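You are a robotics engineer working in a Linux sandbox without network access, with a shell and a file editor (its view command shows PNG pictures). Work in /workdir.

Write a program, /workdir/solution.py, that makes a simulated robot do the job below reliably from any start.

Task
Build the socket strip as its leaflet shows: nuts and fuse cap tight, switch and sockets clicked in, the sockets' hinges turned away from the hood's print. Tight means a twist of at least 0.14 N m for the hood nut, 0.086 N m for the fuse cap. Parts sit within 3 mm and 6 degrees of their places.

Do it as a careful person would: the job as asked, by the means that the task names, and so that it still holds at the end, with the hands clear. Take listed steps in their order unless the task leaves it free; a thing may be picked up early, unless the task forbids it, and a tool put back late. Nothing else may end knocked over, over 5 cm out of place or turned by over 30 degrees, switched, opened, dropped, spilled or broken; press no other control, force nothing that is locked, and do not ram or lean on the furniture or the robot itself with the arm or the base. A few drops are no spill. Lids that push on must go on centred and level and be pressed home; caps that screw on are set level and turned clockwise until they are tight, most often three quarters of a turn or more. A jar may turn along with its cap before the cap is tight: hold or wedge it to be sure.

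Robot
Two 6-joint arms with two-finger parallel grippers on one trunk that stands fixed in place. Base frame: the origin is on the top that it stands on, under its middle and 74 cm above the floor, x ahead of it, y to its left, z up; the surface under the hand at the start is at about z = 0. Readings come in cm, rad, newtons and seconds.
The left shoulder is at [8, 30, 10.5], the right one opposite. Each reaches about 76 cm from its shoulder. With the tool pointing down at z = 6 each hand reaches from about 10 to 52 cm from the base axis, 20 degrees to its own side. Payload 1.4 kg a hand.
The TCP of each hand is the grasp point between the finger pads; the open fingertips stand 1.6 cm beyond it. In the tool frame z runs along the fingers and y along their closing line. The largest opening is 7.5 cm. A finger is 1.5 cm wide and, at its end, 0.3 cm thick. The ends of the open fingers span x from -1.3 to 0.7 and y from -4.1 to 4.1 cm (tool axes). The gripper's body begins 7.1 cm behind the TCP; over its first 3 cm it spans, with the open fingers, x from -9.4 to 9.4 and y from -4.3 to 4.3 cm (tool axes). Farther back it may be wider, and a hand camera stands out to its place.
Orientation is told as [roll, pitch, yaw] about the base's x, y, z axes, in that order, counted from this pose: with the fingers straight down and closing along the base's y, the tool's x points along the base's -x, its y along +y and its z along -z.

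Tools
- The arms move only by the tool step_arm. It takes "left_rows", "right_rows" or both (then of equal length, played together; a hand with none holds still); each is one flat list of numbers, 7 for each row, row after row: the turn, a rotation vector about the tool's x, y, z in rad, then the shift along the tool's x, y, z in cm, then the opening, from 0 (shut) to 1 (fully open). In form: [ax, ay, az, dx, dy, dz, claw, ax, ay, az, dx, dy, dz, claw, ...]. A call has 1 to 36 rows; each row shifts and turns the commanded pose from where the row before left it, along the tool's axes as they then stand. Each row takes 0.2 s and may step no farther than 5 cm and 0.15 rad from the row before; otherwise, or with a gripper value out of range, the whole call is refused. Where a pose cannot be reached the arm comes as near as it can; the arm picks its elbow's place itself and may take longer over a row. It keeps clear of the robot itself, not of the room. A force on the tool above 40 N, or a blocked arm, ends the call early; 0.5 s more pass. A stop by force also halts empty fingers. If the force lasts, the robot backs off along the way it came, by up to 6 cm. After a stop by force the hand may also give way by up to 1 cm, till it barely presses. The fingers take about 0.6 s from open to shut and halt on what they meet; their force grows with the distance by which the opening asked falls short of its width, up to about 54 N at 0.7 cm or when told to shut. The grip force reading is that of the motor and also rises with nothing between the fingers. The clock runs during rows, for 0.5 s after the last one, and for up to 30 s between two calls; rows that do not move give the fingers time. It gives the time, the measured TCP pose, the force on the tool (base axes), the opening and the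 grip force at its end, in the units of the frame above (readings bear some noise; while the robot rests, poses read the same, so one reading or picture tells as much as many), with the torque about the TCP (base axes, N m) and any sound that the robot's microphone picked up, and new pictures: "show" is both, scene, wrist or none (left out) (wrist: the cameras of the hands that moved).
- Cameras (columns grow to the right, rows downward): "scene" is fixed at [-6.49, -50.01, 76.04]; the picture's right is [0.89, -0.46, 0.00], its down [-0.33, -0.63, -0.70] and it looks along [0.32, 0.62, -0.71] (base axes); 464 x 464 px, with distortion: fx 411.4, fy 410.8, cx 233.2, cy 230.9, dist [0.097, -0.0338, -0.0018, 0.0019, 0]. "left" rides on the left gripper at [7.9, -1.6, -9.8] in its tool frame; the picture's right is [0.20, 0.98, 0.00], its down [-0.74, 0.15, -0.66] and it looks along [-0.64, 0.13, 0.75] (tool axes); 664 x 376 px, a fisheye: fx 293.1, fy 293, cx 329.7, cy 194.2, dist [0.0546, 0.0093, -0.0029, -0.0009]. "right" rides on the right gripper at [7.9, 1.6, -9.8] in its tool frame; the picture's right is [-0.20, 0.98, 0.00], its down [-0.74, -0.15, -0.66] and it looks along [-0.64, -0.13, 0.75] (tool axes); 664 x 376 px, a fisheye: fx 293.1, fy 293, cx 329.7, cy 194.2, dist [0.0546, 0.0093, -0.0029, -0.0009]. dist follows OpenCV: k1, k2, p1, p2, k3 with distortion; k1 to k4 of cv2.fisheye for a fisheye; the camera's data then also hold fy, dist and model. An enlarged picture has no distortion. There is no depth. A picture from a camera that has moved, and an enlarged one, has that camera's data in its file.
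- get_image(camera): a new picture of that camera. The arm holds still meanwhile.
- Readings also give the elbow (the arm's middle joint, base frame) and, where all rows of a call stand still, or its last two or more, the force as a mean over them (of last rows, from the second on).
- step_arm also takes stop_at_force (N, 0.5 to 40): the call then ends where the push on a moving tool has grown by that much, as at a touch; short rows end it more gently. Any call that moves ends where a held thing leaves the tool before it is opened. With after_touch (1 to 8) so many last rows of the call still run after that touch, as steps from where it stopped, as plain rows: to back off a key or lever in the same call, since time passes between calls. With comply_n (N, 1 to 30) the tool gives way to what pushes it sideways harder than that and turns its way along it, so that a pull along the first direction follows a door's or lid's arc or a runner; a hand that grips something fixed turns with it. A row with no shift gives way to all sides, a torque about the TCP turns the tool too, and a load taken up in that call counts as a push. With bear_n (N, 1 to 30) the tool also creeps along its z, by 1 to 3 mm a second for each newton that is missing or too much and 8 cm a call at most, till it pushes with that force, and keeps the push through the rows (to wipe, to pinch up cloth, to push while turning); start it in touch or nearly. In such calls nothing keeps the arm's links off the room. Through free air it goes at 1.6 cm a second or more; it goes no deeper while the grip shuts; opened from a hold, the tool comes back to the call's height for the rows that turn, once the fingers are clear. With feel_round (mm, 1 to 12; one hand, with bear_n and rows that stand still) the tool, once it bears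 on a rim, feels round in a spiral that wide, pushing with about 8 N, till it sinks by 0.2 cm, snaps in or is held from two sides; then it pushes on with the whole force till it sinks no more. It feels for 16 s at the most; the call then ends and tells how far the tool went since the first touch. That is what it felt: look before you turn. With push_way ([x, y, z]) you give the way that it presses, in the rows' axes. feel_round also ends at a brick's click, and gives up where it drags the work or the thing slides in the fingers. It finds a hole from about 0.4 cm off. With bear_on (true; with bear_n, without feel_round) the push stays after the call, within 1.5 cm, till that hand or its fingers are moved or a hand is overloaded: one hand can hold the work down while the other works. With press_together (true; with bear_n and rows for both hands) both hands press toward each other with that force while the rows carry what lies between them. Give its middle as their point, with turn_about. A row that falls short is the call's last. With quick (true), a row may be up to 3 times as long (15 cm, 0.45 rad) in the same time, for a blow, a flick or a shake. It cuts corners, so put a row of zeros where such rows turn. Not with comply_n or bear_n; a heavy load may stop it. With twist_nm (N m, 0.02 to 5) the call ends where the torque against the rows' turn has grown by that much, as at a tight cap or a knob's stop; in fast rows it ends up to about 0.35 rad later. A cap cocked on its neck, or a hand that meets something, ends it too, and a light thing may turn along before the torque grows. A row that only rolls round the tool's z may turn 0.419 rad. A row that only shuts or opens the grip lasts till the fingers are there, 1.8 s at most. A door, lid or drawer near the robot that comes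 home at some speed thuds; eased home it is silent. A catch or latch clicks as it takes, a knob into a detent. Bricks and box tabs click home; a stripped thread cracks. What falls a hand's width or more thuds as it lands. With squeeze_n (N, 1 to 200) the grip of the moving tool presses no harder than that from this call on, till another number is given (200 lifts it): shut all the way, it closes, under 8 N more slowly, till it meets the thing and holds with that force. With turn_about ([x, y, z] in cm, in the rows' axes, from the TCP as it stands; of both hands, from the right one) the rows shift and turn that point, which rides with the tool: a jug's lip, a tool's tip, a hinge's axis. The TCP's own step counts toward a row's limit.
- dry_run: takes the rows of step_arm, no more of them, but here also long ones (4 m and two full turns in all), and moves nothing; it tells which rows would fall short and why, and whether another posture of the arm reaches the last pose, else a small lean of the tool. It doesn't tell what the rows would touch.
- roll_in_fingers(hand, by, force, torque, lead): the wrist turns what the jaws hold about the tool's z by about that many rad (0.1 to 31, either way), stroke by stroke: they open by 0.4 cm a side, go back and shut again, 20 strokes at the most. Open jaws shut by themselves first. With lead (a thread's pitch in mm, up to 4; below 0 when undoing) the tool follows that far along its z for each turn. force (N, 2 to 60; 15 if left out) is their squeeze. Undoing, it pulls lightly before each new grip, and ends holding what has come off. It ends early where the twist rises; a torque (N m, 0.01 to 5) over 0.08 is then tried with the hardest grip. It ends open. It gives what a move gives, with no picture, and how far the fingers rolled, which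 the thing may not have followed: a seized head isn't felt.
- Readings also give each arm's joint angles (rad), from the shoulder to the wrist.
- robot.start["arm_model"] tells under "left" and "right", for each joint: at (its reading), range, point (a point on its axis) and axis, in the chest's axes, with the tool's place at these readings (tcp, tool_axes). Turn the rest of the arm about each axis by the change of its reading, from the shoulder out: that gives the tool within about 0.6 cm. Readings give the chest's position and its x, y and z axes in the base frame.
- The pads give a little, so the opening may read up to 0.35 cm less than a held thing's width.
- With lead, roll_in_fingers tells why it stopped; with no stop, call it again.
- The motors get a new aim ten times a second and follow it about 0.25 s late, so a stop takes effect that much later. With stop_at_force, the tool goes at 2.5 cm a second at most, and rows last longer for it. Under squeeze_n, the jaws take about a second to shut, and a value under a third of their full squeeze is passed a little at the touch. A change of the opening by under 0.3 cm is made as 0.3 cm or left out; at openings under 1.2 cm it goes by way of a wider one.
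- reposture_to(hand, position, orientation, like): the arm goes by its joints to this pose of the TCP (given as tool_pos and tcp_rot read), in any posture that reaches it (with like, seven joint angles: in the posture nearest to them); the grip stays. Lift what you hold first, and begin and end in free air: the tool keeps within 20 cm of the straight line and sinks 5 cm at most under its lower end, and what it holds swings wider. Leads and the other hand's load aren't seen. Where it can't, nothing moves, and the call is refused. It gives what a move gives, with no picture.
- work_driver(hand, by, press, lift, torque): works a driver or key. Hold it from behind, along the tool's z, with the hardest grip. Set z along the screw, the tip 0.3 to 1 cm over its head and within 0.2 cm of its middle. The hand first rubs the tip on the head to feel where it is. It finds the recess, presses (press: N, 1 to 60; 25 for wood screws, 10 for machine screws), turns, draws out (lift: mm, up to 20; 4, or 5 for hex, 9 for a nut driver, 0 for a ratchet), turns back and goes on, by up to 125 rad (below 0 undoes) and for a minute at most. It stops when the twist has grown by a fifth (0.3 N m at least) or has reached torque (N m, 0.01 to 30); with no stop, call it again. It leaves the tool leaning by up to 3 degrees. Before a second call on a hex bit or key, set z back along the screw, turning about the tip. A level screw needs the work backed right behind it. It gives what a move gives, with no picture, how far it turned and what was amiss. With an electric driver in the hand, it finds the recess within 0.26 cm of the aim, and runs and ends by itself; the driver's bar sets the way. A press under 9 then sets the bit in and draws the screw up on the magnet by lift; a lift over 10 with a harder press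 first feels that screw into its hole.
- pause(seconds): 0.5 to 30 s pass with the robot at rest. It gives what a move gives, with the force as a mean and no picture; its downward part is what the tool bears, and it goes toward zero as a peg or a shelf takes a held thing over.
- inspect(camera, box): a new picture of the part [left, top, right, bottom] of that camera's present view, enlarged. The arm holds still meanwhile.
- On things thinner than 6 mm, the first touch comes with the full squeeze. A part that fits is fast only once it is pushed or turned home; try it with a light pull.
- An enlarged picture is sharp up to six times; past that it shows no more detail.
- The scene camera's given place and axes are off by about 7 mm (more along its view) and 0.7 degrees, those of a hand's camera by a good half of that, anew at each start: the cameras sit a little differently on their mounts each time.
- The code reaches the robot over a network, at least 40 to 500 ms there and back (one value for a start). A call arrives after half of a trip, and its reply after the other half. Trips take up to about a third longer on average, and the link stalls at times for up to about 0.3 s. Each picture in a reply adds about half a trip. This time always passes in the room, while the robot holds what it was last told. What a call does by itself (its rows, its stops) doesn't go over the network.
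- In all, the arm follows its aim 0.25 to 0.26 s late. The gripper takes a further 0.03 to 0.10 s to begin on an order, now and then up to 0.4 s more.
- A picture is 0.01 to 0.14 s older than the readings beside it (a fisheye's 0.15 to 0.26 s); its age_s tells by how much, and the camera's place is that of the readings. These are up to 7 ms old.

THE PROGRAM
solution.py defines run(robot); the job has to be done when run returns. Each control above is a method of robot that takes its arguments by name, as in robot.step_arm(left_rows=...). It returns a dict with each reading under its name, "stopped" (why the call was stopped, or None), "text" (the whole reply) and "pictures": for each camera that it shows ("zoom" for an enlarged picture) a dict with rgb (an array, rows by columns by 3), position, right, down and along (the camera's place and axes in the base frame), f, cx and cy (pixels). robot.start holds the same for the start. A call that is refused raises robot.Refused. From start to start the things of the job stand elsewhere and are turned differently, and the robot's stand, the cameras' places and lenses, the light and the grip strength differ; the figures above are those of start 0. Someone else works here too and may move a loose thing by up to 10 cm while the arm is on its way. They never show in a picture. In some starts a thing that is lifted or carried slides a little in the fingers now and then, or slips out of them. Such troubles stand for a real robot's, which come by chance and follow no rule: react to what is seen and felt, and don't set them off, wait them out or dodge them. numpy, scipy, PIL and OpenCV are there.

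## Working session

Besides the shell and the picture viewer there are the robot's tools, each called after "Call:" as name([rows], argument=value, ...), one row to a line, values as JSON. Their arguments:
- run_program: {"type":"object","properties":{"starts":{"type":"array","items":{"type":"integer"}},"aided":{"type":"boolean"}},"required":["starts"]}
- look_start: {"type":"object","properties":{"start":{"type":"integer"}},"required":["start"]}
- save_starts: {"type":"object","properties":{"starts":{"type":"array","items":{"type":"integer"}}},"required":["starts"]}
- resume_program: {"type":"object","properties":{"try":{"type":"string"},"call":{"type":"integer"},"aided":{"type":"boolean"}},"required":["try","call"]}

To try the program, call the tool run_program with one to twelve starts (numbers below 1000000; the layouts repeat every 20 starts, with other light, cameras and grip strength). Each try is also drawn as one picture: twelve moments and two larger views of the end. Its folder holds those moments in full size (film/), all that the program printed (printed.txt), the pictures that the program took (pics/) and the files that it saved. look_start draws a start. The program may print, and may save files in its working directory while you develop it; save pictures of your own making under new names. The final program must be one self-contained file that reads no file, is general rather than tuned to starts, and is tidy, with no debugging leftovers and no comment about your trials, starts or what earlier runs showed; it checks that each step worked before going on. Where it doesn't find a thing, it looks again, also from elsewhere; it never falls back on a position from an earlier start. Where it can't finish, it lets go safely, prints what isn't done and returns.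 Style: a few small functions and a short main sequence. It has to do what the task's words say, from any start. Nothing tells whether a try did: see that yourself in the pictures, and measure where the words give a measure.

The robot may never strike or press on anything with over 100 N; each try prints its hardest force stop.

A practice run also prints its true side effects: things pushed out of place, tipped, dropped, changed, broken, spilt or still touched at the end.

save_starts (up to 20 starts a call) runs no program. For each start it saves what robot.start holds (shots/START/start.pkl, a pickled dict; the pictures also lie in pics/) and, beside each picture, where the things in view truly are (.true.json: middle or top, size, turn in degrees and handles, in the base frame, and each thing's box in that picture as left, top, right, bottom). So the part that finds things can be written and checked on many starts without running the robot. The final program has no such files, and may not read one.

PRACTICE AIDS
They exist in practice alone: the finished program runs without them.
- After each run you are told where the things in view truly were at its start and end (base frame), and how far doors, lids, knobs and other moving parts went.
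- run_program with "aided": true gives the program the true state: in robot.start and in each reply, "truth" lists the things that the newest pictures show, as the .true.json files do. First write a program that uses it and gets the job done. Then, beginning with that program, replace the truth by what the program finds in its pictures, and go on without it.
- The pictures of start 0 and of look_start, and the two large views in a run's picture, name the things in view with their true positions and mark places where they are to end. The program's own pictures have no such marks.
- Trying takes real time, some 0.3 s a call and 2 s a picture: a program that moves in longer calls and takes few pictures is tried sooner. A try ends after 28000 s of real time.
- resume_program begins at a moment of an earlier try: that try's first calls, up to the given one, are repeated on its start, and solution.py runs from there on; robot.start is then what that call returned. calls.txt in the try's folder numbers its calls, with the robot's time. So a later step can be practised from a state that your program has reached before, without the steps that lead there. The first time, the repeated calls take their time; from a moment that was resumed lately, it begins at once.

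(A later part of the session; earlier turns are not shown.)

View /tmp/a.png

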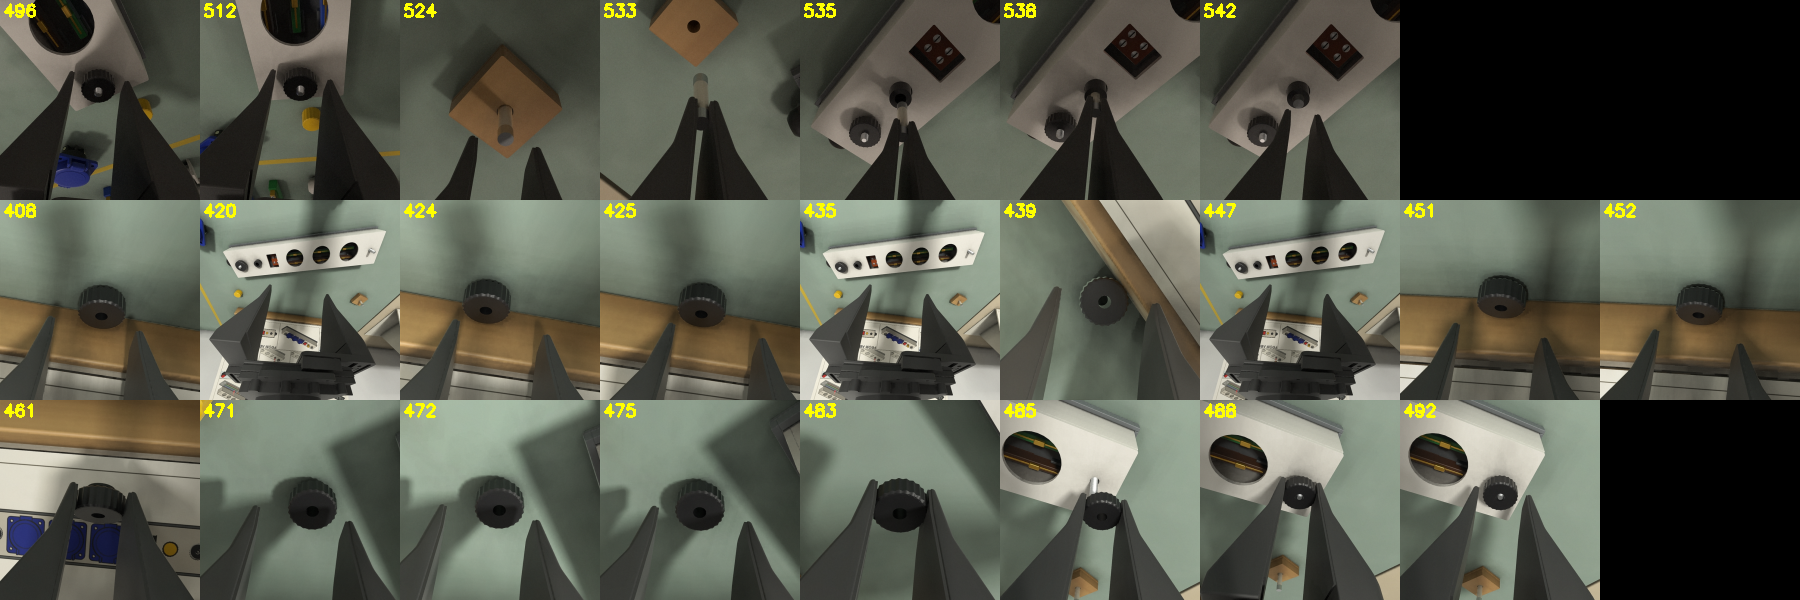

